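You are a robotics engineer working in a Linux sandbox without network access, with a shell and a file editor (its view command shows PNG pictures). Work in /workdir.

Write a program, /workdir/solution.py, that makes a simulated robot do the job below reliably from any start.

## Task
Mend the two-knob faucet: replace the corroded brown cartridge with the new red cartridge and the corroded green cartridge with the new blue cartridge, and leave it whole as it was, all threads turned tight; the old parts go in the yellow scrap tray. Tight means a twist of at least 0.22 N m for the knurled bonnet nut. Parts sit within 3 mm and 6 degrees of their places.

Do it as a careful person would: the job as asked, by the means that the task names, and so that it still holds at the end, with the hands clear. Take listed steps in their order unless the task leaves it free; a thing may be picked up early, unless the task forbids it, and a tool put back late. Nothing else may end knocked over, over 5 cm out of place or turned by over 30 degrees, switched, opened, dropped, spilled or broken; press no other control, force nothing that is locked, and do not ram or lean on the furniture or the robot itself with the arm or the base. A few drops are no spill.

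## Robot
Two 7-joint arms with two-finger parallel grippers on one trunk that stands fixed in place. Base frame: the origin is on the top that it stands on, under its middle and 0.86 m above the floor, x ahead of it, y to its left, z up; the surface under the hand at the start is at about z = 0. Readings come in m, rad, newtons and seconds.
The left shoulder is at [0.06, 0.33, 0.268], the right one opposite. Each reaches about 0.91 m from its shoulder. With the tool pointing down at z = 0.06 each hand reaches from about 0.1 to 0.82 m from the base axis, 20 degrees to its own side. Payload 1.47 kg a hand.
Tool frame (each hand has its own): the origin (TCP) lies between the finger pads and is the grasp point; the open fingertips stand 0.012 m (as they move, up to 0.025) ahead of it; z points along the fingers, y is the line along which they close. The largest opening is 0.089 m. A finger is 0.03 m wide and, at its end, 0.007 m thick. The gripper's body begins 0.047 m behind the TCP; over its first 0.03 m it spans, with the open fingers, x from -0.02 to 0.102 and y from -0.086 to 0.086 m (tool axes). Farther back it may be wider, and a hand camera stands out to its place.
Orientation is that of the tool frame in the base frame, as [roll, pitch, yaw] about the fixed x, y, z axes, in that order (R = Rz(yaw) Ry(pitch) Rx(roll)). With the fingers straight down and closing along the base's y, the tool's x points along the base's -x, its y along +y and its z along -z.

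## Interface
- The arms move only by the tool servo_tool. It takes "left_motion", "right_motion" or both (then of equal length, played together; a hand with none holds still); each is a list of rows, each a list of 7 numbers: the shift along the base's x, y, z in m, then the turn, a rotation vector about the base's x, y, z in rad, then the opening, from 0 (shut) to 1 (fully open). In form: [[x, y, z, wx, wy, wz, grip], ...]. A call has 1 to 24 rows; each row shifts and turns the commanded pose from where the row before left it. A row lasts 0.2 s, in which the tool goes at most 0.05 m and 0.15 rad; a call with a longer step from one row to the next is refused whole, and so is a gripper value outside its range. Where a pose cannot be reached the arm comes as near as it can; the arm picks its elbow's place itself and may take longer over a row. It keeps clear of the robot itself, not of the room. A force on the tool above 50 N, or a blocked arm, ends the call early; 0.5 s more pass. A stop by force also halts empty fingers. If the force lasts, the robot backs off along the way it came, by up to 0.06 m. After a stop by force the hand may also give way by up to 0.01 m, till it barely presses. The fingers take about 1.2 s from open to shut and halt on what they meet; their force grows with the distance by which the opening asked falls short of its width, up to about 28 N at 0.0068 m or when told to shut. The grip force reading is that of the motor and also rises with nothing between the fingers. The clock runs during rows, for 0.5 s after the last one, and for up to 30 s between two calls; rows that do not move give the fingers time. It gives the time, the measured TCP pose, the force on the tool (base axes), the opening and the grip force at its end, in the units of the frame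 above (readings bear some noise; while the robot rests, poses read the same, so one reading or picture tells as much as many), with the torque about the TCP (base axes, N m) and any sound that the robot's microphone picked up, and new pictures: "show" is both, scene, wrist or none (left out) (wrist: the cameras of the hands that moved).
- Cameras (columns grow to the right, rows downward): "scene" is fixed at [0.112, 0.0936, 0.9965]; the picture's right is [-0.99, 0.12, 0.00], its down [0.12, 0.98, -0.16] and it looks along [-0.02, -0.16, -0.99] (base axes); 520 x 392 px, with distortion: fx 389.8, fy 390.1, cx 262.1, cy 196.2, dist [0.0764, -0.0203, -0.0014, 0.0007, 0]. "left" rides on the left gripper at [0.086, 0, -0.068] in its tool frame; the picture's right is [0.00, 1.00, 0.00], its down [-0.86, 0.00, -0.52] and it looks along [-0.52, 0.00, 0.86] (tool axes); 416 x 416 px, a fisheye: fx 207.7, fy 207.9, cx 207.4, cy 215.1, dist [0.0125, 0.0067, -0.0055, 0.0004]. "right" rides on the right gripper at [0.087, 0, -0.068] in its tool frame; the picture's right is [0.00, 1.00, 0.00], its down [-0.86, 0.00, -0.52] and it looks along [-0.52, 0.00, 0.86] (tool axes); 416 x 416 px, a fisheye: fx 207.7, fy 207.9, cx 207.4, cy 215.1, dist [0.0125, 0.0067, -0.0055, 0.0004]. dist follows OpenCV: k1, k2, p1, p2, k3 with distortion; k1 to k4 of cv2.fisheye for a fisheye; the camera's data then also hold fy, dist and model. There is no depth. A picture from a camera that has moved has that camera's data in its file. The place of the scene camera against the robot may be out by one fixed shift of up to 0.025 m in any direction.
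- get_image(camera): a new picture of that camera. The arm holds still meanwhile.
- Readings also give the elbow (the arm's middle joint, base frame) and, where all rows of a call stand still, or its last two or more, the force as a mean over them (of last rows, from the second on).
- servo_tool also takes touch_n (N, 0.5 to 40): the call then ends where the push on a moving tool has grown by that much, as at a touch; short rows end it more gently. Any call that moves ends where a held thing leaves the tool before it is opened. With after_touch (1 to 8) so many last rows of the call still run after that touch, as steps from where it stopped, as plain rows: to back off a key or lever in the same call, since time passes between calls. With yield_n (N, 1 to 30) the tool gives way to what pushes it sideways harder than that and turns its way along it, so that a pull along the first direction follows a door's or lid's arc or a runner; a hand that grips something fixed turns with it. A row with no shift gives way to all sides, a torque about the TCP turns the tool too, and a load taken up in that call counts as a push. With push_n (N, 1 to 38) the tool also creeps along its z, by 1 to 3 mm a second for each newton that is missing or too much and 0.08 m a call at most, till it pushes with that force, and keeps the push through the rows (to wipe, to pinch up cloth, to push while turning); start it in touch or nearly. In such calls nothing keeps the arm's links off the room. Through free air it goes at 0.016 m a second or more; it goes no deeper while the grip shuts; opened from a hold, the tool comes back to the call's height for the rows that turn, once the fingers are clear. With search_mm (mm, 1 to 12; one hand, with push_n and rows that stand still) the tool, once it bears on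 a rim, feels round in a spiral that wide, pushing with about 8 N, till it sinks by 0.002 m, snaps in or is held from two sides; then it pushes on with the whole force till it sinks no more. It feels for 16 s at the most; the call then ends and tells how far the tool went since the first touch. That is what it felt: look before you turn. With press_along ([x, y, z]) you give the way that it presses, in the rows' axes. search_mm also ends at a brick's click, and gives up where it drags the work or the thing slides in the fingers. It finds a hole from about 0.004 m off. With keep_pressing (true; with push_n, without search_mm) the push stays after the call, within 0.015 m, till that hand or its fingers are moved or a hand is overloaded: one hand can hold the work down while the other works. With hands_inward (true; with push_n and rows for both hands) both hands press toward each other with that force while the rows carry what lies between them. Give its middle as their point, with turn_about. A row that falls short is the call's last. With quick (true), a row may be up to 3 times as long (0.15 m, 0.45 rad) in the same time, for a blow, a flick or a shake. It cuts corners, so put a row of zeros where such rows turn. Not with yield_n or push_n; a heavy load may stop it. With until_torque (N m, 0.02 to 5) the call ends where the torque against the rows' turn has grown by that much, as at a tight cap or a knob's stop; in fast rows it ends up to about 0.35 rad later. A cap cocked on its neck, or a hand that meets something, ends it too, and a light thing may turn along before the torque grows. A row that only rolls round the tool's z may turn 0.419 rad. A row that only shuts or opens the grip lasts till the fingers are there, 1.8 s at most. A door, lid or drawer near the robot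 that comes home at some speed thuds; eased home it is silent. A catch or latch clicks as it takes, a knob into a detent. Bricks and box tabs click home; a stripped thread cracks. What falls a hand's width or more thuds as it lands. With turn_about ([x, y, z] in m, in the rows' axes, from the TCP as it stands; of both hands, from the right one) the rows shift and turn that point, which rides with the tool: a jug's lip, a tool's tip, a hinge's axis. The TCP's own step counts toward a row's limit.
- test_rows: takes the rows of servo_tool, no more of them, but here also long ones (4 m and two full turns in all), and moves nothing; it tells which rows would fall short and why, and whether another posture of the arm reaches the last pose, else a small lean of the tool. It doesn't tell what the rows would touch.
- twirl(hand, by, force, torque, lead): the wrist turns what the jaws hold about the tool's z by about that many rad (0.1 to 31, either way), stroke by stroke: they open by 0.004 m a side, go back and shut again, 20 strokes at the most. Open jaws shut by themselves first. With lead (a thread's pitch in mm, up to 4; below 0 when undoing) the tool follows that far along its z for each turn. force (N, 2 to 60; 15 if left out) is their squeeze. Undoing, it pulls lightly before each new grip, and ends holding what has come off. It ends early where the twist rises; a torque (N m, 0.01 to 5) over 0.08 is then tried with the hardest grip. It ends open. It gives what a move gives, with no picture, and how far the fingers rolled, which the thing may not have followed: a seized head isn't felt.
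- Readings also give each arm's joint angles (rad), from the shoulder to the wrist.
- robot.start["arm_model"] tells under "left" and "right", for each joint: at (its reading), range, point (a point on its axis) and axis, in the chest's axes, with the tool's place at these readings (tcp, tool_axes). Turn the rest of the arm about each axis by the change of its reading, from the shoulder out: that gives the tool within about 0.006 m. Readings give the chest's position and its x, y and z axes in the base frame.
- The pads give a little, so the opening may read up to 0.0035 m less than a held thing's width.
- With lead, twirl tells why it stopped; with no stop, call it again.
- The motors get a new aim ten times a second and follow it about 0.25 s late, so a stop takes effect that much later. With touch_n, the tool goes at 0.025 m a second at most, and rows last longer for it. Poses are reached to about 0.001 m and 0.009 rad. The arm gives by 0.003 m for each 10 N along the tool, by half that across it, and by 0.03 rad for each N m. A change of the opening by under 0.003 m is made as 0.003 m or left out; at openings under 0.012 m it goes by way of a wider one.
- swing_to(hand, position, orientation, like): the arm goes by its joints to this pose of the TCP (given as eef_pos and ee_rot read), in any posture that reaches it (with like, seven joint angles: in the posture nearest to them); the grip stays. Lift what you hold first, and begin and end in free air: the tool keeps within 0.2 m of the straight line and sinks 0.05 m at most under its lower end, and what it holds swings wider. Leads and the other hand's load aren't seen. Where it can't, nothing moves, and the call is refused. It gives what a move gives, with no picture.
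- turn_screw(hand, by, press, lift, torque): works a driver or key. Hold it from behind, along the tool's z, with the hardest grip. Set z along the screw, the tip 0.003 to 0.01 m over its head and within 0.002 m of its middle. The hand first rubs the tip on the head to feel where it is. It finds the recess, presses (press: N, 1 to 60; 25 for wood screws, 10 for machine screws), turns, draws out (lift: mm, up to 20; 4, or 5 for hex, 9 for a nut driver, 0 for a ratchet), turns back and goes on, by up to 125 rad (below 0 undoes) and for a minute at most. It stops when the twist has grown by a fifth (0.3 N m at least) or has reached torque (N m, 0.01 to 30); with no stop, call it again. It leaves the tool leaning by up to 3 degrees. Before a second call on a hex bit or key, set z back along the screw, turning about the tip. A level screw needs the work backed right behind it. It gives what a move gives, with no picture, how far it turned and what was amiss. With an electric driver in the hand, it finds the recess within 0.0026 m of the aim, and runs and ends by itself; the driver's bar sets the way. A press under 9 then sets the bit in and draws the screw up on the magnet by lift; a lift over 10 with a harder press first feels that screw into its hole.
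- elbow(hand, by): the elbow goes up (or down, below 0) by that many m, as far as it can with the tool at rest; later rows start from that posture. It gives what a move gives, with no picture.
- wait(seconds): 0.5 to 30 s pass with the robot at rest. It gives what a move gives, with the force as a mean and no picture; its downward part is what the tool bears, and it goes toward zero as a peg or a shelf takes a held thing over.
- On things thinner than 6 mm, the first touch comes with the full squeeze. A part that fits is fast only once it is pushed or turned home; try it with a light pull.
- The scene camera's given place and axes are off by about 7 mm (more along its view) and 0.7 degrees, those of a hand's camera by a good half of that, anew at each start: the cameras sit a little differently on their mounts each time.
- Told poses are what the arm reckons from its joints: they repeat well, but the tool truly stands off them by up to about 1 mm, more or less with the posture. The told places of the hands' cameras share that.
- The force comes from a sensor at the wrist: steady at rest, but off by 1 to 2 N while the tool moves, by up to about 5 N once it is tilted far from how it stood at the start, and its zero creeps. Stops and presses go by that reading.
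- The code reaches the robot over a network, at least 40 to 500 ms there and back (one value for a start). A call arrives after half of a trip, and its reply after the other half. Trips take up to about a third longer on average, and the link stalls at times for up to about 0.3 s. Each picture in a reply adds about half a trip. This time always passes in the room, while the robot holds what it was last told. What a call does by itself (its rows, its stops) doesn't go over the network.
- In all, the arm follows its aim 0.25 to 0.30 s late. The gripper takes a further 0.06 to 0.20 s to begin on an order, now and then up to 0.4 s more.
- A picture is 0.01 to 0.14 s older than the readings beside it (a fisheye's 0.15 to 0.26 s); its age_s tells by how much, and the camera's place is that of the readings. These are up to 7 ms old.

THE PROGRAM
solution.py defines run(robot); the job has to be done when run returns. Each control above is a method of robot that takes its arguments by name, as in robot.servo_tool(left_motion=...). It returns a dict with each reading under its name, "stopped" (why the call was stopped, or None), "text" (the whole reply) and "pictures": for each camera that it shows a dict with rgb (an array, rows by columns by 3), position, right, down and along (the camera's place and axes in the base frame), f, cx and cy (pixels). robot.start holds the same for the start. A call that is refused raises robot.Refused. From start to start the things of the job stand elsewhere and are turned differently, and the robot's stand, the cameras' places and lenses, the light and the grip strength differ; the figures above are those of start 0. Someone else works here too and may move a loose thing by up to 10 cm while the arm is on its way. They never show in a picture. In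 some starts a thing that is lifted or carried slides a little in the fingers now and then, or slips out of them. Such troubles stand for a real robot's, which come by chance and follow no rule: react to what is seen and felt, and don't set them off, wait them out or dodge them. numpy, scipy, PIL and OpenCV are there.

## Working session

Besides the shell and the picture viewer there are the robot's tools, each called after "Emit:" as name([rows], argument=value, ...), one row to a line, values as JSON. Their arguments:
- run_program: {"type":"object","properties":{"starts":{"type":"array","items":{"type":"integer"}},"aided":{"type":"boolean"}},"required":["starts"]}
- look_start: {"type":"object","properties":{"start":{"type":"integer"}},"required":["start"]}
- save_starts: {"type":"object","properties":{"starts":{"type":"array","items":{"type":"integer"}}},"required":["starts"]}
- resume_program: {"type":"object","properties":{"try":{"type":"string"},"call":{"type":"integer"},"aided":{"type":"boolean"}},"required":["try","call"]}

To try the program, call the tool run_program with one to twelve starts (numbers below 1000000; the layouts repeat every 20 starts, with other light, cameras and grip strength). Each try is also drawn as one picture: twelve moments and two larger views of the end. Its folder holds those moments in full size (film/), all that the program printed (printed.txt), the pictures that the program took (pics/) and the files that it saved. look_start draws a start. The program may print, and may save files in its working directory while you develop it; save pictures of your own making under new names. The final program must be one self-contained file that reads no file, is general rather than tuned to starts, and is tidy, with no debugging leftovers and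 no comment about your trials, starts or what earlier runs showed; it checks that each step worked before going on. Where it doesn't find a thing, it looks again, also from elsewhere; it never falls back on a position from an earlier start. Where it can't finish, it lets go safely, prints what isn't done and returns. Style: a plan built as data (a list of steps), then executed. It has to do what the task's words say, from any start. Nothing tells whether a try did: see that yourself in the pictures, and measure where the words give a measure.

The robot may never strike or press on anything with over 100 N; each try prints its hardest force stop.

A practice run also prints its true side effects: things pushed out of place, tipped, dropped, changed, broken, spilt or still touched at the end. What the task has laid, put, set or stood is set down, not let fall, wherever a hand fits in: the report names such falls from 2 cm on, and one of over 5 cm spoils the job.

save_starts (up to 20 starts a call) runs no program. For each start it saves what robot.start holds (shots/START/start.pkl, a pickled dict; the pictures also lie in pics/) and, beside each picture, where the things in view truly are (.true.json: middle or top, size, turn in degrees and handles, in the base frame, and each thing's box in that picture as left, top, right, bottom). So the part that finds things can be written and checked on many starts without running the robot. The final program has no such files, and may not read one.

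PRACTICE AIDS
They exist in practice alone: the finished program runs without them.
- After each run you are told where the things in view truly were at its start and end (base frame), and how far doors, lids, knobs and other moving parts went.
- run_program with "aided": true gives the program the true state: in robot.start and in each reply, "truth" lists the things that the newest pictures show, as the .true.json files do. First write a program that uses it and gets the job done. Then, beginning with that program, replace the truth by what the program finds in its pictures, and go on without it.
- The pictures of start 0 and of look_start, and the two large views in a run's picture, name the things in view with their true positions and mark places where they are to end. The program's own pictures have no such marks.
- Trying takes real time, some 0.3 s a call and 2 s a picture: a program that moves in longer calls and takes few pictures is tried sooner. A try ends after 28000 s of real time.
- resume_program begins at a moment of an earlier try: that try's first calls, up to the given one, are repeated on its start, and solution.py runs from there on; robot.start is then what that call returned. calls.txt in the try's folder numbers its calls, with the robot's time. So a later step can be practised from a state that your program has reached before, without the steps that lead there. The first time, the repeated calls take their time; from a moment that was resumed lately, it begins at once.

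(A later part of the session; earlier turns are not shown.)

```bash
cd /workdir && cat src/3_things.py src/4_motion.py
```

```text
# ---------------------------------------------------------------- the things and their measures

VALVE = 0.051           # from the faucet's middle to each valve; the red side is +y, the spout points to -x
BOARD_TOP = 0.012
TRAY_FLOOR = 0.004
BOARD_TINT = 1.418, 0.553       # the board's red and blue against its green, in white light
SIDES = {"red": 1, "blue": -1}

# solids and marks are given from the foot; seat: the foot's height when fitted; grip: the TCP's place;
# width: what the jaws read when they hold it; opening: how far they open for it.
Kind = namedtuple("Kind", "name solids marks seat grip width opening")


def disc(radius, z, x=0.0, y=0.0):
    return drum(radius, z, z, x, y)


def knob(colour):
    body = drum(0.0205, 0, 0.032)
    marks = [Mark(disc(0.009, 0.032), colour, 1), Mark(body, colour, -0.5)]
    return Kind("knob", [body], marks, 0.09, vec(0, 0, 0.028), 0.0405, 0.056)


def cartridge(colour, body_colour):
    collar, body, stem = drum(0.0068, 0.027, 0.041), drum(0.0103, 0, 0.027), drum(0.0038, 0.041, 0.06)
    marks = [Mark(collar, colour, 1), Mark(body, body_colour, 0.15), Mark(stem, "stem", 0.4),
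             Mark(drum(0.016, 0.015, 0.05), colour, -0.5)]
    return Kind("cartridge", [collar, body, stem], marks, 0.0515, vec(0, 0, 0.0555), 0.0148, 0.031)


def nut():
    body = drum(0.018, 0, 0.0162)
    marks = [Mark(body, "brass", 1), Mark(disc(0.008, 0.0162), "brass", 0), Mark(drum(0.024, 0, 0.0162), "brass", -1)]
    return Kind("nut", [body], marks, 0.0655, vec(0, 0, 0.027), 0.0365, 0.052)


def cover():
    solids = [block((-0.0275, 0.0275), (-0.078, 0.078), (0, 0.045)),
              block((-0.096, 0.012), (-0.011, 0.011), (0.055, 0.104))]
    dot = disc(0.0045, 0) @ turn(LEFT, math.pi / 2)
    marks = [Mark(disc(0.0085, 0.045, 0, side * VALVE), "dark", 1) for side in (1, -1)]
    marks += [Mark(dot + (-0.0275, side * 0.0475, 0.024), colour, 1) for colour, side in SIDES.items()]
    return Kind("cover", solids, marks, 0.044, vec(-0.012, 0, 0.091), 0.0207, 0.045)


def tray():
    box = block((-0.0425, 0.0425), (-0.055, 0.055), (0, 0.022))
    marks = [Mark(box, "yellow", 1), Mark(block((-0.06, 0.06), (-0.072, 0.072), (0, 0)), "yellow", -1)]
    return Kind("tray", [box], marks, None, None, None, None)


# The faucet's body on its pedestal, and the board that carries it and the spares' holder.
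BOARD = block((-0.14, 0.06), (-0.27, 0.27), (BOARD_TOP, BOARD_TOP))
FIXTURE = [BOARD, block((-0.036, 0.036), (-0.087, 0.087), (0.045, 0.045)),
           block((-0.006, 0.006), (-VALVE, VALVE), (0.06, 0.06)), disc(0.008, 0.072),
           disc(0.016, 0.076, 0, VALVE), disc(0.016, 0.076, 0, -VALVE),
           block((-0.132, -0.09), (-0.256, -0.152), (0.027, 0.027))]
PLATE_DOTS = [[Mark(disc(0.0045, 0.044, -0.0228, side * VALVE), colour, 1)] for colour, side in SIDES.items()]

# Room that is left to the neighbouring things: low and tall ones behind the board, the wall's shelf, those at each end.
KEEP_OUT = [block((0.1, 0.5), (-0.9, 0.9), (0.045, 0.045)), block((0.145, 0.5), (-0.9, 0.9), (0.19, 0.19)),
            block((0.235, 0.5), (-0.9, 0.9), (1, 1)), block((-0.14, 0.5), (0.29, 0.9), (0.09, 0.09)),
            block((-0.14, 0.5), (-0.9, -0.445), (0.19, 0.19))]
UNSEEN = [block((0, 0.9), (-0.9, 0.9), (0.2, 0.2)), block((0.49, 0.9), (-0.9, 0.9), (1, 1))]
TRUNK = [disc(0.051, 0.085), block((-0.1, 0.05), (-0.032, 0.032), (1, 1)),
         *(disc(radius, z, 0.06, y) for radius, z in ((0.064, 0.015), (0.05, 1)) for y in (0.33, -0.33))]


class Part:
    """A thing of the job; its place is "seat", "bench", "hand", "tray" or None when it has to be looked for."""

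    def __init__(self, name, kind, side=0, place=None):
        self.name, self.kind, self.side, self.place = name, kind, side, place
        self.pose = None
        self.points = np.vstack(kind.solids)


class Relief:
    """The heights of what stands on the table, on a grid."""
    CELL, CORNER, SIZE = 0.0025, vec(-0.3, -0.9), np.array([480, 720])

    def __init__(self, solids):
        self.grids = {0: np.zeros(self.SIZE[::-1], np.float32)}
        for points in sorted(solids, key=lambda points: points[:, 2].max()):
            cv2.fillConvexPoly(self.grids[0], cv2.convexHull(self.cells(points)), float(points[:, 2].max()))

    def cells(self, points):
        return np.clip(np.round((points[..., :2] - self.CORNER) / self.CELL), 0, self.SIZE - 1).astype(np.int32)

    def under(self, points, margin=0.0):
        """The greatest height within a margin of each point."""
        cells = round(margin / self.CELL)
        if cells not in self.grids:
            kernel = cv2.getStructuringElement(cv2.MORPH_ELLIPSE, (2 * cells + 1,) * 2)
            self.grids[cells] = cv2.dilate(self.grids[0], kernel)
        index = self.cells(points)
        return self.grids[cells][index[..., 1], index[..., 0]]

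    def hides(self, point, eye):
        """Whether something stands in the line of sight."""
        line = point + np.outer(np.arange(0.012, 0.2, 0.004), unit(eye - point))
        return bool(np.any(line[:, 2] < self.under(line)))

    def room(self, points, margin):
        """How far the points stay above what lies within a margin of them."""
        return float((points[:, 2] - self.under(points, margin)).min())


# ---------------------------------------------------------------- moving among the things

Option = namedtuple("Option", "arm pose cost", defaults=[0.0])


class Bench:
    """Knows where the things are, and moves the hands so that they keep clear of them."""

    def __init__(self, robot):
        self.robot, self.readings = robot, dict(robot.start)
        self.arms = [Arm(robot, self.readings, side) for side in ("right", "left")]
        self.faucet, self.keep_out = None, []
        parts = [Part("cover", cover(), 0, "seat"), Part("tray", tray())]
        for (colour, side), old in zip(SIDES.items(), ("brown", "green")):
            parts += [Part(f"{colour} knob", knob(colour), side, "seat"), Part(f"{colour} nut", nut(), side, "seat"),
                      Part(f"{old} cartridge", cartridge(old, old), side, "seat"),
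                      Part(f"{colour} cartridge", cartridge(colour, "white"), side)]
        self.parts = {part.name: part for part in parts}

    def seat(self, part):
        """The pose of a part when it is fitted."""
        return self.faucet @ upright((0, part.side * VALVE, part.kind.seat))

    def set_faucet(self, pose):
        """Note where the faucet stands; what is fitted to it goes along."""
        self.faucet, self.keep_out = pose, self.keep_out or list(map(pose, KEEP_OUT))
        for part in self.parts.values():
            if part.place == "seat":
                part.pose = self.seat(part)

    def solids(self, but=()):
        """The shapes of the faucet and of the parts whose places are known."""
        return [*map(self.faucet, FIXTURE), *(part.pose(solid) for part in self.parts.values() for solid in part.kind.solids
                                              if part.place in ("seat", "bench", "tray") and part not in but)]

    def relief(self, but=()):
        return Relief(TRUNK + (self.keep_out + self.solids(but) if self.faucet else UNSEEN))

    def other(self, arm):
        return self.arms[arm is self.arms[0]]

    def strain(self, arm, pose, hand, relief):
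        """How awkward a pose is; infinite where the hand would touch something or the arm cannot take it."""
        points = pose(hand)
        if relief.room(points, 0.0025) < 0.001:
            return math.inf
        posture = arm.chain.posture(pose)
        if posture is None or arm.chain.margin(posture) < 0.1:
            return math.inf
        cramped = sum(relief.room(points, margin) < 0.001 for margin in (0.005, 0.01, 0.015))
        stretched = max(0.0, apart(pose.pos, arm.chain.points[0]) - 0.45)
        return 4 * max(0.0, 0.5 - arm.chain.margin(posture)) + 0.5 * cramped + 5 * stretched

    def route(self, arm, corners, goal, roll, relief):
        """Poses that lead by way of the corners to the goal, just high enough to pass over everything."""
        body = hand_points(max(arm.gap, arm.asked_gap))
        if arm.load:
            body = np.vstack([body, arm.load_pose(arm.load.points)])
        start, spin = arm.aim, rotvec(goal.rot @ turn(UP, -roll) @ arm.aim.rot.T)
        sweep = np.linalg.norm(spin + roll * start.rot[:, 2])
        stops = [(start.pos, 0), *zip(corners, (0, 1)), (goal.pos, 1)]
        samples = [(start.pos, 0)]
        for (here, begun), (there, ended) in zip(stops, stops[1:]):
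            count = 3 * max(1, math.ceil(apart(here, there) / 0.04), math.ceil((ended - begun) * sweep / 0.135))
            samples += [(here + (there - here) * k / count, begun + (ended - begun) * k / count)
                        for k in range(1, count + 1)]
        poses = [Pose(pos, spun(share * spin) @ start.rot @ turn(UP, share * roll)) for pos, share in samples]
        ends = [min(apart(pose.pos, end.pos) + 0.1 * angle_between(pose.rot, end.rot) for end in (start, goal))
                for pose in poses]
        need = np.array([pose.pos[2] + max(0.0, 0.012 - relief.room(pose(body), min(0.0125, 0.002 + 0.2 * way)))
                         for pose, way in zip(poses, ends)])
        if need.max() > 0.6:
            return None
        need = np.array([need[max(0, k - 2):k + 3].max() for k in range(0, len(poses), 3)])
        need = np.minimum(np.maximum.accumulate(need), np.maximum.accumulate(need[::-1])[::-1])
        return [Pose(at_height(pose.pos, z), pose.rot) for pose, z in zip(poses[::3], need)] + [goal]

    def travel(self, arm, goal, then=()):
        """Go to a pose from which the poses in then are in reach; False, without a move, where there is no way."""
        posture = arm.chain.posture(goal)
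        if posture is None:
            return False
        self.raise_elbow(arm)
        relief, roll = self.relief(), -arm.sign * (posture[6] - arm.joints[6])
        out = [vec(max(pos[0], 0.26), *pos[1:]) for pos in (arm.aim.pos, goal.pos)]
        for corners in ([], out, [out[0], out[0]], [out[1], out[1]]):
            poses = self.route(arm, corners, goal, roll, relief)
            if poses and arm.can_pass([*poses[:-1][::max(2, math.ceil(len(poses) / 18))], goal, *then]):
                self.expect_arrival(arm, arm.path(poses), goal)
                return True
        return False

    def expect_arrival(self, arm, reply, goal):
        self.check_load(arm)
        if np.linalg.norm(arm.pos - goal.pos) > 0.01 or angle_between(arm.rot, goal.rot) > 0.06:
            raise Trouble(f"the {arm.side} hand did not get through: {reply['stopped'] or 'out of reach'}")

    def check_load(self, arm):
        """Make sure that the hand still holds its part."""
        part = arm.load
        if part and arm.gap < arm.load_gap - 0.004:
            part.pose, part.place, arm.load = arm.pose @ arm.load_pose, None, None
            if apart(part.pose.pos, self.seat(part).pos) < 0.006:
                part.pose, part.place = self.seat(part), "seat"
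            raise Trouble(f"the {part.name} slipped out of the fingers")

    def raise_elbow(self, arm):
        """Bring a sunken elbow back up."""
        posture = arm.chain.posture(arm.pose)
        if posture is not None:
            sunk = arm.chain.forward(posture)[1][3, 2] - arm.readings[arm.side + "_elbow"][2]
            if sunk > 0.06:
                with suppress(self.robot.Refused):
                    arm.call("elbow", hand=arm.side, by=float(sunk))

    def reach(self, options, hover=0.0, gap=None, but=()):
        """Bring a hand over the least awkward of these poses, the other hand out of its way; give that option."""
        relief, hand = self.relief(but), hand_points(options[0].arm.gap if gap is None else gap)
        queue = [(option.cost + 0.15 * angle_between(option.pose.rot, option.arm.aim.rot) + 0.6 * option.arm.resting,
                  index, False) for index, option in enumerate(options)]
        heapq.heapify(queue)
        while queue and queue[0][0] < math.inf:
            cost, index, weighed = heapq.heappop(queue)
            option = options[index]
            if not weighed:
                heapq.heappush(queue, (cost + self.strain(option.arm, option.pose, hand, relief), index, True))
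                continue
            self.rest(self.other(option.arm))
            if gap is not None and not option.arm.load:
                option.arm.prepare_jaws(gap)
            if self.travel(option.arm, option.pose.raised(hover), [option.pose]):
                return option
        raise Trouble("no hand finds a way there")

    def rest(self, arm):
        """Take a hand out to its side."""
        arm.resting = arm.resting or any(self.travel(arm, Pose(vec(0.33, arm.sign * 0.44, 0.3), down(arm.sign * yaw)))
                                         for yaw in (1.4, 2.2, -2.6))

    def look(self, pos, yaw=0.0, arms=None):
        """A view from a hand at about this place, turned by about this yaw."""
        busy = [arm for arm in self.arms if arm.load]
        shifts = ((0, 0, 0), (0, 0, 0.06), (0.08, 0, 0.06), (-0.08, 0, 0.12))
        options = [Option(arm, Pose(pos + shift, down(yaw + off)), abs(off) + 12 * np.linalg.norm(shift))
                   for arm in busy or arms or self.arms for shift in shifts for off in around(8)]
        return self.reach(options).arm.view()
```

```bash
cd /workdir && cat src/5_find.py src/6_handle.py
```

```text
# ---------------------------------------------------------------- finding the things

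def pair_poses(view, left, right):
    """The level poses that put two marks, which differ only in y, on blobs of their colours."""
    (x, y, z), spacing = left.points.mean(0), left.points[:, 1].mean() - right.points[:, 1].mean()
    return lambda level: [
        upright(at_height(a, level), math.atan2(b[0] - a[0], a[1] - b[1])) @ upright((-x, -y, 0))
        for a in (view.on_level(pixel, level + z) for pixel, _ in view.blobs(left.colour))
        for b in (view.on_level(pixel, level + z) for pixel, _ in view.blobs(right.colour))
        if abs(apart(a, b) - spacing) < 0.008]


def best_views(views, marks, pose, count):
    """The views that bear out the marks at a pose best."""
    return sorted(views, key=lambda view: -view.match(marks, pose)[0])[:count]


def support(views, marks, pose):
    """How well the three best views bear out the marks at a pose."""
    return sum(sorted([0, 0, 0] + [view.quality(marks, pose) for view in views])[-3:]) / 3


def lean(tilt, heading):
    """The axes of a round part whose top leans towards a heading."""
    return turn(UP, heading) @ turn(LEFT, tilt)


class Finder(Bench):
    """Finds the things in the pictures of the hands' cameras."""

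    def landmarks(self):
        """Groups of marks that show where the faucet stands, as it is put together now, in its own axes."""
        if self.parts["cover"].place != "seat":
            return PLATE_DOTS
        groups = []
        for colour, side in SIDES.items():
            if self.parts[f"{colour} knob"].place == "seat":
                groups.append([Mark(disc(0.009, 0.122, 0, side * VALVE), colour, 1)])
            elif self.parts[f"{colour} cartridge"].place == "seat":
                groups.append([Mark(drum(0.0068, 0.089, 0.0925, 0, side * VALVE), colour, 1),
                               Mark(drum(0.0038, 0.0925, 0.1115, 0, side * VALVE), colour, 0)])
        return groups

    def sightings(self, view):
        """The landmarks that a view shows near their expected places: where each belongs, and where it is seen."""
        found = []
        for marks in self.landmarks():
            pose = fit([view], marks, self.faucet)
            if view.quality(marks, pose) > 0.35:
                found.append((marks[0].points.mean(0), pose(marks[0].points.mean(0))))
        return found

    def faucet_in(self, views):
        """The faucet's pose where two of these views agree on it, or None."""
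        if len(self.landmarks()) < 2:
            return None
        left, right = (marks[0] for marks in self.landmarks())
        found = [(view, fit([view], [left, right], pose, turns=[UP]))
                 for view in views for pose in pair_poses(view, left, right)(0.0)]
        agreed = [(min(one.quality([left, right], pose), two.quality([left, right], twin)), pose)
                  for one, pose in found for two, twin in found if apart(one.origin, two.origin) > 0.1
                  and apart(pose.pos, twin.pos) < 0.025 and angle_between(pose.rot, twin.rot) < 0.15]
        quality, pose = max(agreed, key=lambda item: item[0], default=(0, None))
        return pose if quality > 0.25 else None

    def calibrate(self, arm, views):
        """Work out how a hand's camera sits and how it tints, and where the faucet is; give the corrected views."""
        seen = [(view, belongs, view.project(point)) for view in views for belongs, point in self.sightings(view)]
        if len(seen) < 8:
            raise Trouble("the knobs' caps are not seen well enough")

        def faucet(x):
            return self.faucet @ upright((x[6], x[7], 0), x[8])

        def misses(x):
            pixels = [View(view.picture, view.tool, x[:6]).project(faucet(x)(belongs)) - pixel
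                      for view, belongs, pixel in seen]
            return np.concatenate([*pixels, 0.3 * x[:3] / 0.003, 0.3 * x[3:6] / 0.005])

        x = least_squares(misses, np.zeros(9), loss="soft_l1", f_scale=0.5, x_scale=0.003).x
        self.set_faucet(faucet(x))
        wood = self.faucet(block((-0.07, -0.045), (-0.24, 0.14), (BOARD_TOP, BOARD_TOP)))
        r, g, b = np.vstack([view.sample(view.picture["rgb"], wood) for view in views]).T + 1.0
        arm.camera_error, arm.camera_gains = x[:6], vec(BOARD_TINT[0] / np.median(r / g), 1, BOARD_TINT[1] / np.median(b / g))
        return [View(view.picture, view.tool, arm.camera_error, arm.camera_gains) for view in views]

    def sight_faucet(self):
        """Measure anew where the faucet stands, as the board may have shifted."""
        for height in (0.19, 0.24, 0.3, 0.19):
            views = [self.look(self.faucet((0.02, side * 0.06, height))) for side in (1, -1)]
            seen = [sighting for view in views for sighting in self.sightings(view)]
            if len(seen) >= 2:
                belongs, found = (np.array(points) for points in zip(*seen))
                found = self.faucet.inverse()(found)
                spread = belongs[:, 1] - belongs[:, 1].mean()
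                change = upright((0, 0, 0), -(spread @ found[:, 0]) / (spread @ spread + 1e-4))
                return self.set_faucet(self.faucet @ upright(at_height((found - change(belongs)).mean(0), 0)) @ change)
            self.set_faucet(self.faucet_in(views) or self.faucet)
        raise Trouble("the faucet is not seen")

    def levels_at(self, point):
        """The heights of the surfaces on which something at about this place may rest."""
        heights = Relief(list(map(self.faucet, FIXTURE))).under(point + disc(0.015, 0))
        levels = {round(float(z), 3) for z in heights} | ({BOARD_TOP} if heights.any() else set())
        return levels | ({self.parts["tray"].pose.pos[2] + TRAY_FLOOR} if self.in_tray(point) else set())

    def in_tray(self, point):
        tray = self.parts["tray"]
        return tray.place and np.all(np.abs(tray.pose.inverse()(point)[:2]) < tray.points.max(0)[:2])

    def clues(self, part, views):
        """Points at which several views show a blob of the part's main colour and about its size."""
        key = part.kind.marks[0]
        size = np.ptp(key.points, axis=0).max()
        taken = [other.pose(mark.points.mean(0)) for other in self.parts.values() for mark in other.kind.marks
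                 if other is not part and other.place and mark.colour == key.colour and mark.weight == 1]
        blocking = Relief(self.solids(but=[part, self.parts["tray"]]))
        heights, clues = np.arange(0.004, 0.13, 0.004), []
        for view in views:
            for pixel, area in view.blobs(key.colour):
                line = view.on_level(pixel, heights)
                share = area / (size * view.focal[0] / np.linalg.norm(line[4] - view.origin)) ** 2
                if 0.1 < share < 2.0:
                    votes = sum(np.maximum(other.sample(other.shade(key.colour), line), 0) for other in views)
                    point = line[votes >= 0.85 * votes.max()].mean(0)
                    x, y, _ = self.faucet.inverse()(point)
                    if (x < 0.2 and abs(y) < 0.57 and not blocking.hides(point, view.origin)
                            and all(np.linalg.norm(point - spot) > 0.012 for spot in taken)):
                        clues.append(point)
        found = []
        while clues and len(found) < 6:
            near = np.linalg.norm(np.array(clues)[:, None] - np.array(clues), axis=2) < 0.6 * size
            group = near[near.sum(1).argmax()]
            if group.sum() < 2:
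                break
            found.append(np.median(np.array(clues)[group], axis=0))
            clues = [clue for clue, used in zip(clues, group) if not used]
        return found

    def stances(self, part, views, point, level):
        """The ways in which a part may rest on a level, with its main mark in the line of sight of a point."""
        marks, middle = part.kind.marks, part.kind.marks[0].points.mean(0)
        pixel = views[0].project(point)
        if part.kind.name == "tray":
            rough = [upright(at_height(point, level), yaw / 2) for yaw in around(6)]
            pose = max(rough, key=lambda pose: score(views, marks, pose))
            yield fit(views, marks, fit(views, marks, pose, 4 * np.eye(3)[:2], [3 * UP]), turns=[UP])
            return
        for tilt in (0, 0.9, math.pi / 2) if part.kind.name == "cartridge" else (0,):
            rots = [lean(tilt, heading) for heading in around(12)] if tilt else [np.eye(3)]
            rough = [Pose(views[0].on_level(pixel, level - ((part.points - middle) @ rot[2]).min()) - rot @ middle, rot)
                     for rot in rots]
            pose = max(rough, key=lambda pose: score(views, marks, pose))
            if tilt == 0.9:
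                pose = fit(views, marks, pose, np.eye(3), [UP, pose.rot[:, 1]])
                pose = pose.raised(level - pose(part.points)[:, 2].min())
            if abs(pose.tilt - tilt) < 0.5:
                yield fit(views, marks, pose, turns=[UP] if tilt else [])

    def poses_for(self, part, views):
        """Poses of a part that the views suggest."""
        marks = part.kind.marks
        if part.kind.name == "cover":
            rough = [pose for view in views for pair in (marks[:2], marks[2:]) for level in (0.0, BOARD_TOP, 0.044)
                     for pose in pair_poses(view, *pair)(level)]
            rough.sort(key=lambda pose: -support(views, marks, pose))
            return [fit(best_views(views, marks, pose, 4), marks, pose, turns=[UP]) for pose in rough[:4]]
        poses, blocking = [], Relief(self.solids(but=[part, self.parts["tray"]]))
        for point in self.clues(part, views):
            near = [view for view in views if view.shows(point) and view.has(marks[0].colour, point, 0.008)
                    and not blocking.hides(point, view.origin)]
            near = sorted(near, key=lambda view: np.linalg.norm(view.origin - point))[:5]
            if len(near) >= 2:
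                stances = [pose for level in self.levels_at(point) for pose in self.stances(part, near, point, level)]
                poses.append(max(stances, key=lambda pose: score(near, marks, pose)))
        return poses

    def ranked(self, part, views):
        """The poses of a part that the views bear out, best first."""
        rated = [(support(views, part.kind.marks, pose), pose) for pose in self.poses_for(part, views)]
        return [pose for rating, pose in sorted(rated, key=lambda item: -item[0]) if rating > 0.2]

    def views_from(self, places, arms=None):
        """Views from those of these places and yaws that a hand can reach."""
        views = []
        for pos, yaw in places:
            with suppress(Trouble):
                views.append(self.look(pos, yaw, arms))
        return views

    def sweep(self, side, yaw=0.0):
        """Places and yaws from which one half of the bench is seen."""
        return [(self.faucet((x, side * y, 0.27)), side * yaw)
                for x, y in ((0.09, 0.32), (-0.06, 0.32), (-0.06, 0.11), (0.09, 0.11))]

    def guesses(self, part):
        """Where a part may be: where it was last, then wherever sweeps over the bench suggest."""
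        if part.pose:
            yield part.pose
        for yaw in (0.0, 1.6):
            yield from self.ranked(part, self.views_from(self.sweep(1, yaw) + self.sweep(-1, yaw)[::-1]))[:3]

    def locate(self, part):
        """Look for a loose part, and measure its pose from close by."""
        part.place = None
        for guess in self.guesses(part):
            for _ in range(3):
                middle = guess(part.kind.marks[0].points.mean(0))
                over = vec(max(middle[0], 0.19), middle[1], 0.17 + 0.07 * (part.kind.name in ("cover", "tray")))
                poses = self.ranked(part, self.views_from([(over, yaw) for yaw in (-1.6, 0, 1.6)]))
                if not poses:
                    break
                guess, moved = poses[0], apart(poses[0].pos, guess.pos)
                if moved < 0.04:
                    part.pose, part.place = guess, "bench"
                    return
        raise Trouble(f"the {part.name} is not found")

    def confirm(self, arm, part):
        """Check in a fresh view that a part is where it is thought to be, and refine its pose."""
        view, marks = arm.view(), part.kind.marks
        turns = [UP] if part.kind.name in ("cover", "tray") or part.pose.tilt > 0.3 else []
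        pose = fit([view], marks, part.pose, turns=turns)
        if view.quality(marks, pose) < 0.15 or apart(pose.pos, part.pose.pos) > 0.012:
            return False
        part.pose = pose
        return True

    def find_faucet(self):
        """Find the faucet, from the first pictures or else from more views; give each hand's views."""
        views = {arm: [View(self.robot.start["pictures"][arm.side], arm.rot)] for arm in self.arms}
        for arm in self.arms:
            arm.move(Pose(vec(min(arm.pos[0], 0.3), arm.pos[1], max(arm.pos[2], 0.3)), arm.rot))
        right = self.arms[0]
        for x, y in ((0.33, -0.06), (0.33, 0.1), (0.26, -0.2), (0.26, 0), (0.26, 0.2), (0.38, 0), (0.33, -0.3), (0.33, 0.3)):
            pose = self.faucet_in(sum(views.values(), []))
            if pose:
                self.set_faucet(pose)
                return views
            views[right] += self.views_from([(vec(x, y, 0.33), 0.0)], [right])
        raise Trouble("the faucet is not found")

    def survey(self):
        """Find the faucet, get to know both cameras, and find the tray and the new cartridges."""
        own, views = self.find_faucet(), []
        for arm in self.arms[::-1]:
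            near = [(self.faucet((0, -arm.sign * y * VALVE, z)), -arm.sign * quarters * math.pi / 2)
                    for y, z, quarters in ((0, 0.3, 1), (-1, 0.19, 1), (0, 0.3, -1), (1, 0.19, -1), (1, 0.19, 0),
                                           (-1, 0.19, 0), (0, 0.3, 0))]
            views += self.calibrate(arm, own[arm] + self.views_from(self.sweep(arm.sign) + near, [arm]))
        for part in self.parts.values():
            if part.place is None:
                part.pose = next(iter(self.ranked(part, views)), None)
                self.locate(part)


# ---------------------------------------------------------------- taking up and putting down

HOVER = 0.045

# Grips on the body of a lying cartridge: the hand's slant towards the stem, its roll, and a cost.
# The steeply slanted ones can stand it up at once; the others can only lay it down somewhere handier.
SIDE_GRIPS = [(slant, roll, 1.2 - slant if slant > least else 8) for roll, least in ((math.pi, 0.42), (0, 0.92))
              for slant in np.arange(-0.95, 1.2, 0.1)]


def side_grip(slant, roll):
    """The tool's pose in the axes of a lying cartridge, with the fingertips just clear of the surface."""
    rot = turn(LEFT, slant - math.pi / 2) @ down(roll)
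    tips = vec(0.0078 - 0.015 * abs(math.sin(slant)), 0, 0.005 + 0.015 * math.cos(slant))
    return Pose(tips - 0.025 * rot[:, 2], rot)


def top_grip(part, yaw):
    return Pose(part.kind.grip, down(yaw))


class Handler(Finder):
    """Takes parts up and puts them down."""

    def grips(self, part, arms):
        """The ways to take a part as it stands or lies."""
        if part.pose.tilt > 0.3:
            grips = [(side_grip(slant, roll), cost) for slant, roll, cost in SIDE_GRIPS]
        elif part.kind.name == "cover":
            grips = [(top_grip(part, yaw), 0) for yaw in (0, math.pi)]
        else:
            grips = [(top_grip(part, yaw), (part.kind.name == "knob") * abs(math.cos(yaw))) for yaw in around(24)]
        return [Option(arm, part.pose @ grip, cost) for arm in arms for grip, cost in grips]

    def lower_around(self, arm, part, pose):
        """Lower the open fingers to a pose round a part."""
        arm.move(Pose(at_height(pose.pos, min(arm.aim.pos[2], pose.pos[2] + HOVER)), pose.rot))
        arm.trim()
        if arm.move(pose, touch_n=5)["stopped"]:
            if arm.pos[2] > pose.pos[2] + 0.004:
                raise Trouble(f"the fingers met something on their way round the {part.name}")
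            arm.rise(0.0015)
        else:
            arm.trim()

    def shut_on(self, arm, part, width=None):
        """Shut the jaws, and check that the part is between them."""
        arm.jaws(0)
        if abs(arm.gap - (width or part.kind.width)) > 0.0065:
            if arm.gap < 0.005 or part.place != "seat":
                part.place = None
            raise Trouble(f"the jaws did not close on the {part.name}")

    def hold(self, arm, part):
        """Note that a part now rides with the hand, midway between the jaws."""
        pos, rot = arm.pose.inverse() @ part.pose
        arm.load, arm.load_pose, arm.load_gap = part, Pose(pos * (1, 0, 1), rot), arm.gap
        part.place = "hand"

    def lift(self, arm, by, **options):
        arm.rise(by, **options)
        self.check_load(arm)

    def holder_of(self, part):
        return next((arm for arm in self.arms if arm.load is part), None)

    def pick(self, part):
        """Take a loose part up, wherever it has got to; give the hand that holds it."""
        for _ in range(4):
            if part.place == "hand":
                return self.holder_of(part)
            if part.place is None:
                self.locate(part)
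            arm, pose, _ = self.reach(self.grips(part, self.arms), HOVER, part.kind.opening, but=[part])
            grip = part.pose.inverse() @ pose
            if not self.confirm(arm, part):
                part.place = None
                continue
            try:
                self.lower_around(arm, part, part.pose @ grip)
            except Trouble:
                part.place = None
                raise
            self.shut_on(arm, part, 0.0205 if part.pose.tilt > 0.3 else None)
            self.hold(arm, part)
            self.lift(arm, 0.02, step=0.01)
            return arm
        raise Trouble(f"the {part.name} is not where it was seen")

    def spots(self, part):
        """Poses at which a part could stand free on the board or the table, with their costs, best first."""
        fitted = [self.faucet(solid + (0, 0, 0.044)) for solid in self.parts["cover"].kind.solids]
        relief = Relief(TRUNK + self.keep_out + self.solids(but=[part]) + fitted)
        clearance = cv2.distanceTransform((relief.grids[0] < 0.02).astype(np.uint8), cv2.DIST_L2, 5) * relief.CELL
        is_cover = part.kind.name == "cover"
        base = block((-0.036, 0.036), (-0.086, 0.086), (0, 0)) if is_cover else disc(part.points[:, 0].max() + 0.012, 0)
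        grid = self.faucet(block((-0.2, 0.08), (-0.44, 0.28), (0, 0), pitch=0.01))
        spots = []
        for yaw in around(4) if is_cover else (0,):
            rot = self.faucet.rot @ turn(UP, yaw)
            ground = relief.under(grid[:, None] + base @ rot.T)
            cells = relief.cells(grid[:, None] + part.points @ rot.T)
            for pos, heights, room in zip(grid, ground, clearance[cells[..., 1], cells[..., 0]].min(1)):
                if np.ptp(heights) == 0 and room > 0.012:
                    cost = (40 * max(0, 0.06 - room) + 20 * max(0, 0.23 - pos[0]) + 0.3 * abs(yaw)
                            + 3 * apart(pos, self.seat(part).pos) + (heights[0] == 0 and not is_cover))
                    spots.append((Pose(at_height(pos, heights[0]), rot), cost))
        chosen = []
        for pose, cost in sorted(spots, key=lambda spot: spot[1]):
            if len(chosen) < 12 and all(apart(pose.pos, other.pos) > 0.035 or pose.rot is not other.rot
                                        for other, _ in chosen):
                chosen.append((pose, cost))
        return chosen

    def lying_places(self, part, spots):
        """Poses in which a cartridge could lie at these spots so that it is easy to stand up, with their costs."""
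        relief, hand = self.relief(), hand_points(part.kind.opening)
        for spot, cost in spots[:6]:
            for heading in around(8):
                pose = Pose(spot.pos, lean(math.pi / 2, heading)) @ upright((-0.0103, 0, -0.0135))
                if relief.room(pose(part.points) + 0.001 * UP, 0.01) > 0:
                    yield pose, 20 + cost + min(self.strain(arm, pose @ side_grip(slant, roll), hand, relief)
                                                for arm in self.arms for slant, roll in ((0.55, math.pi), (1.05, 0)))

    def carry(self, arm, places, hover, but=()):
        """Bring the held part over the handiest of these poses; give the tool's pose for it."""
        options = [Option(arm, pose @ arm.load_pose.inverse(), cost) for pose, cost in places]
        return self.reach(options, hover, arm.load.kind.opening, but).pose

    def set_down(self, arm, pose, place):
        """Lower the held part till it stands, and let go of it."""
        part = arm.load
        arm.move(pose.raised(0.02))
        touched = arm.move(pose.raised(-0.008), touch_n=2.5)["stopped"]
        self.check_load(arm)
        if not touched or arm.pos[2] > pose.pos[2] + 0.014:
            if touched:
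                self.keep_out.append(arm.pose(arm.load_pose(part.points)))
            raise Trouble(f"the {part.name} did not come down on the surface")
        part.pose = Pose(at_height(arm.pos, pose.pos[2]), pose.rot) @ arm.load_pose
        self.let_go(arm, place)

    def let_go(self, arm, place):
        """Open the jaws and rise clear of the part."""
        part, arm.load = arm.load, None
        part.place = place
        arm.jaws(part.kind.opening)
        arm.rise(HOVER, step=0.02)

    def park(self, part):
        """Stand a part that is in a hand, or that has got lost, at a free spot."""
        if part.place is None:
            self.locate(part)
        if part.place != "hand":
            return
        arm, spots = self.holder_of(part), self.spots(part)
        if part.kind.name == "cover":
            places = spots
        else:
            places = [(spot @ upright((0, 0, 0), yaw), cost) for spot, cost in spots for yaw in around(12)]
        if arm.load_pose.rot[2, 2] > -0.95:
            places += self.lying_places(part, spots)
        self.set_down(arm, self.carry(arm, places, 0.025), "bench")
        if not self.confirm(arm, part):
            self.locate(part)

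    def stand_up(self, part):
        """Get a cartridge to stand on its foot, where a hand can take it from above."""
        for _ in range(4):
            self.park(part)
            if part.pose.tilt < 0.3:
                return
            self.pick(part)
        raise Trouble(f"the {part.name} does not stay upright")

    def back_off(self):
        """After trouble, bring both hands up into free air; one that holds nothing loose opens first."""
        for arm in self.arms:
            with suppress(Trouble):
                self.check_load(arm)
            if not arm.load and arm.gap > 0.005:
                arm.jaws(min(FULL_GAP, arm.gap + 0.012))
            if arm.load and apart(arm.pos, self.faucet.pos) < 0.07 and arm.pos[2] < 0.17:
                arm.rise(0.03, step=0.004, yield_n=1.5)
            if arm.pos[2] < 0.18:
                arm.move(Pose(at_height(arm.pos, 0.18), arm.aim.rot), step=0.02)
```

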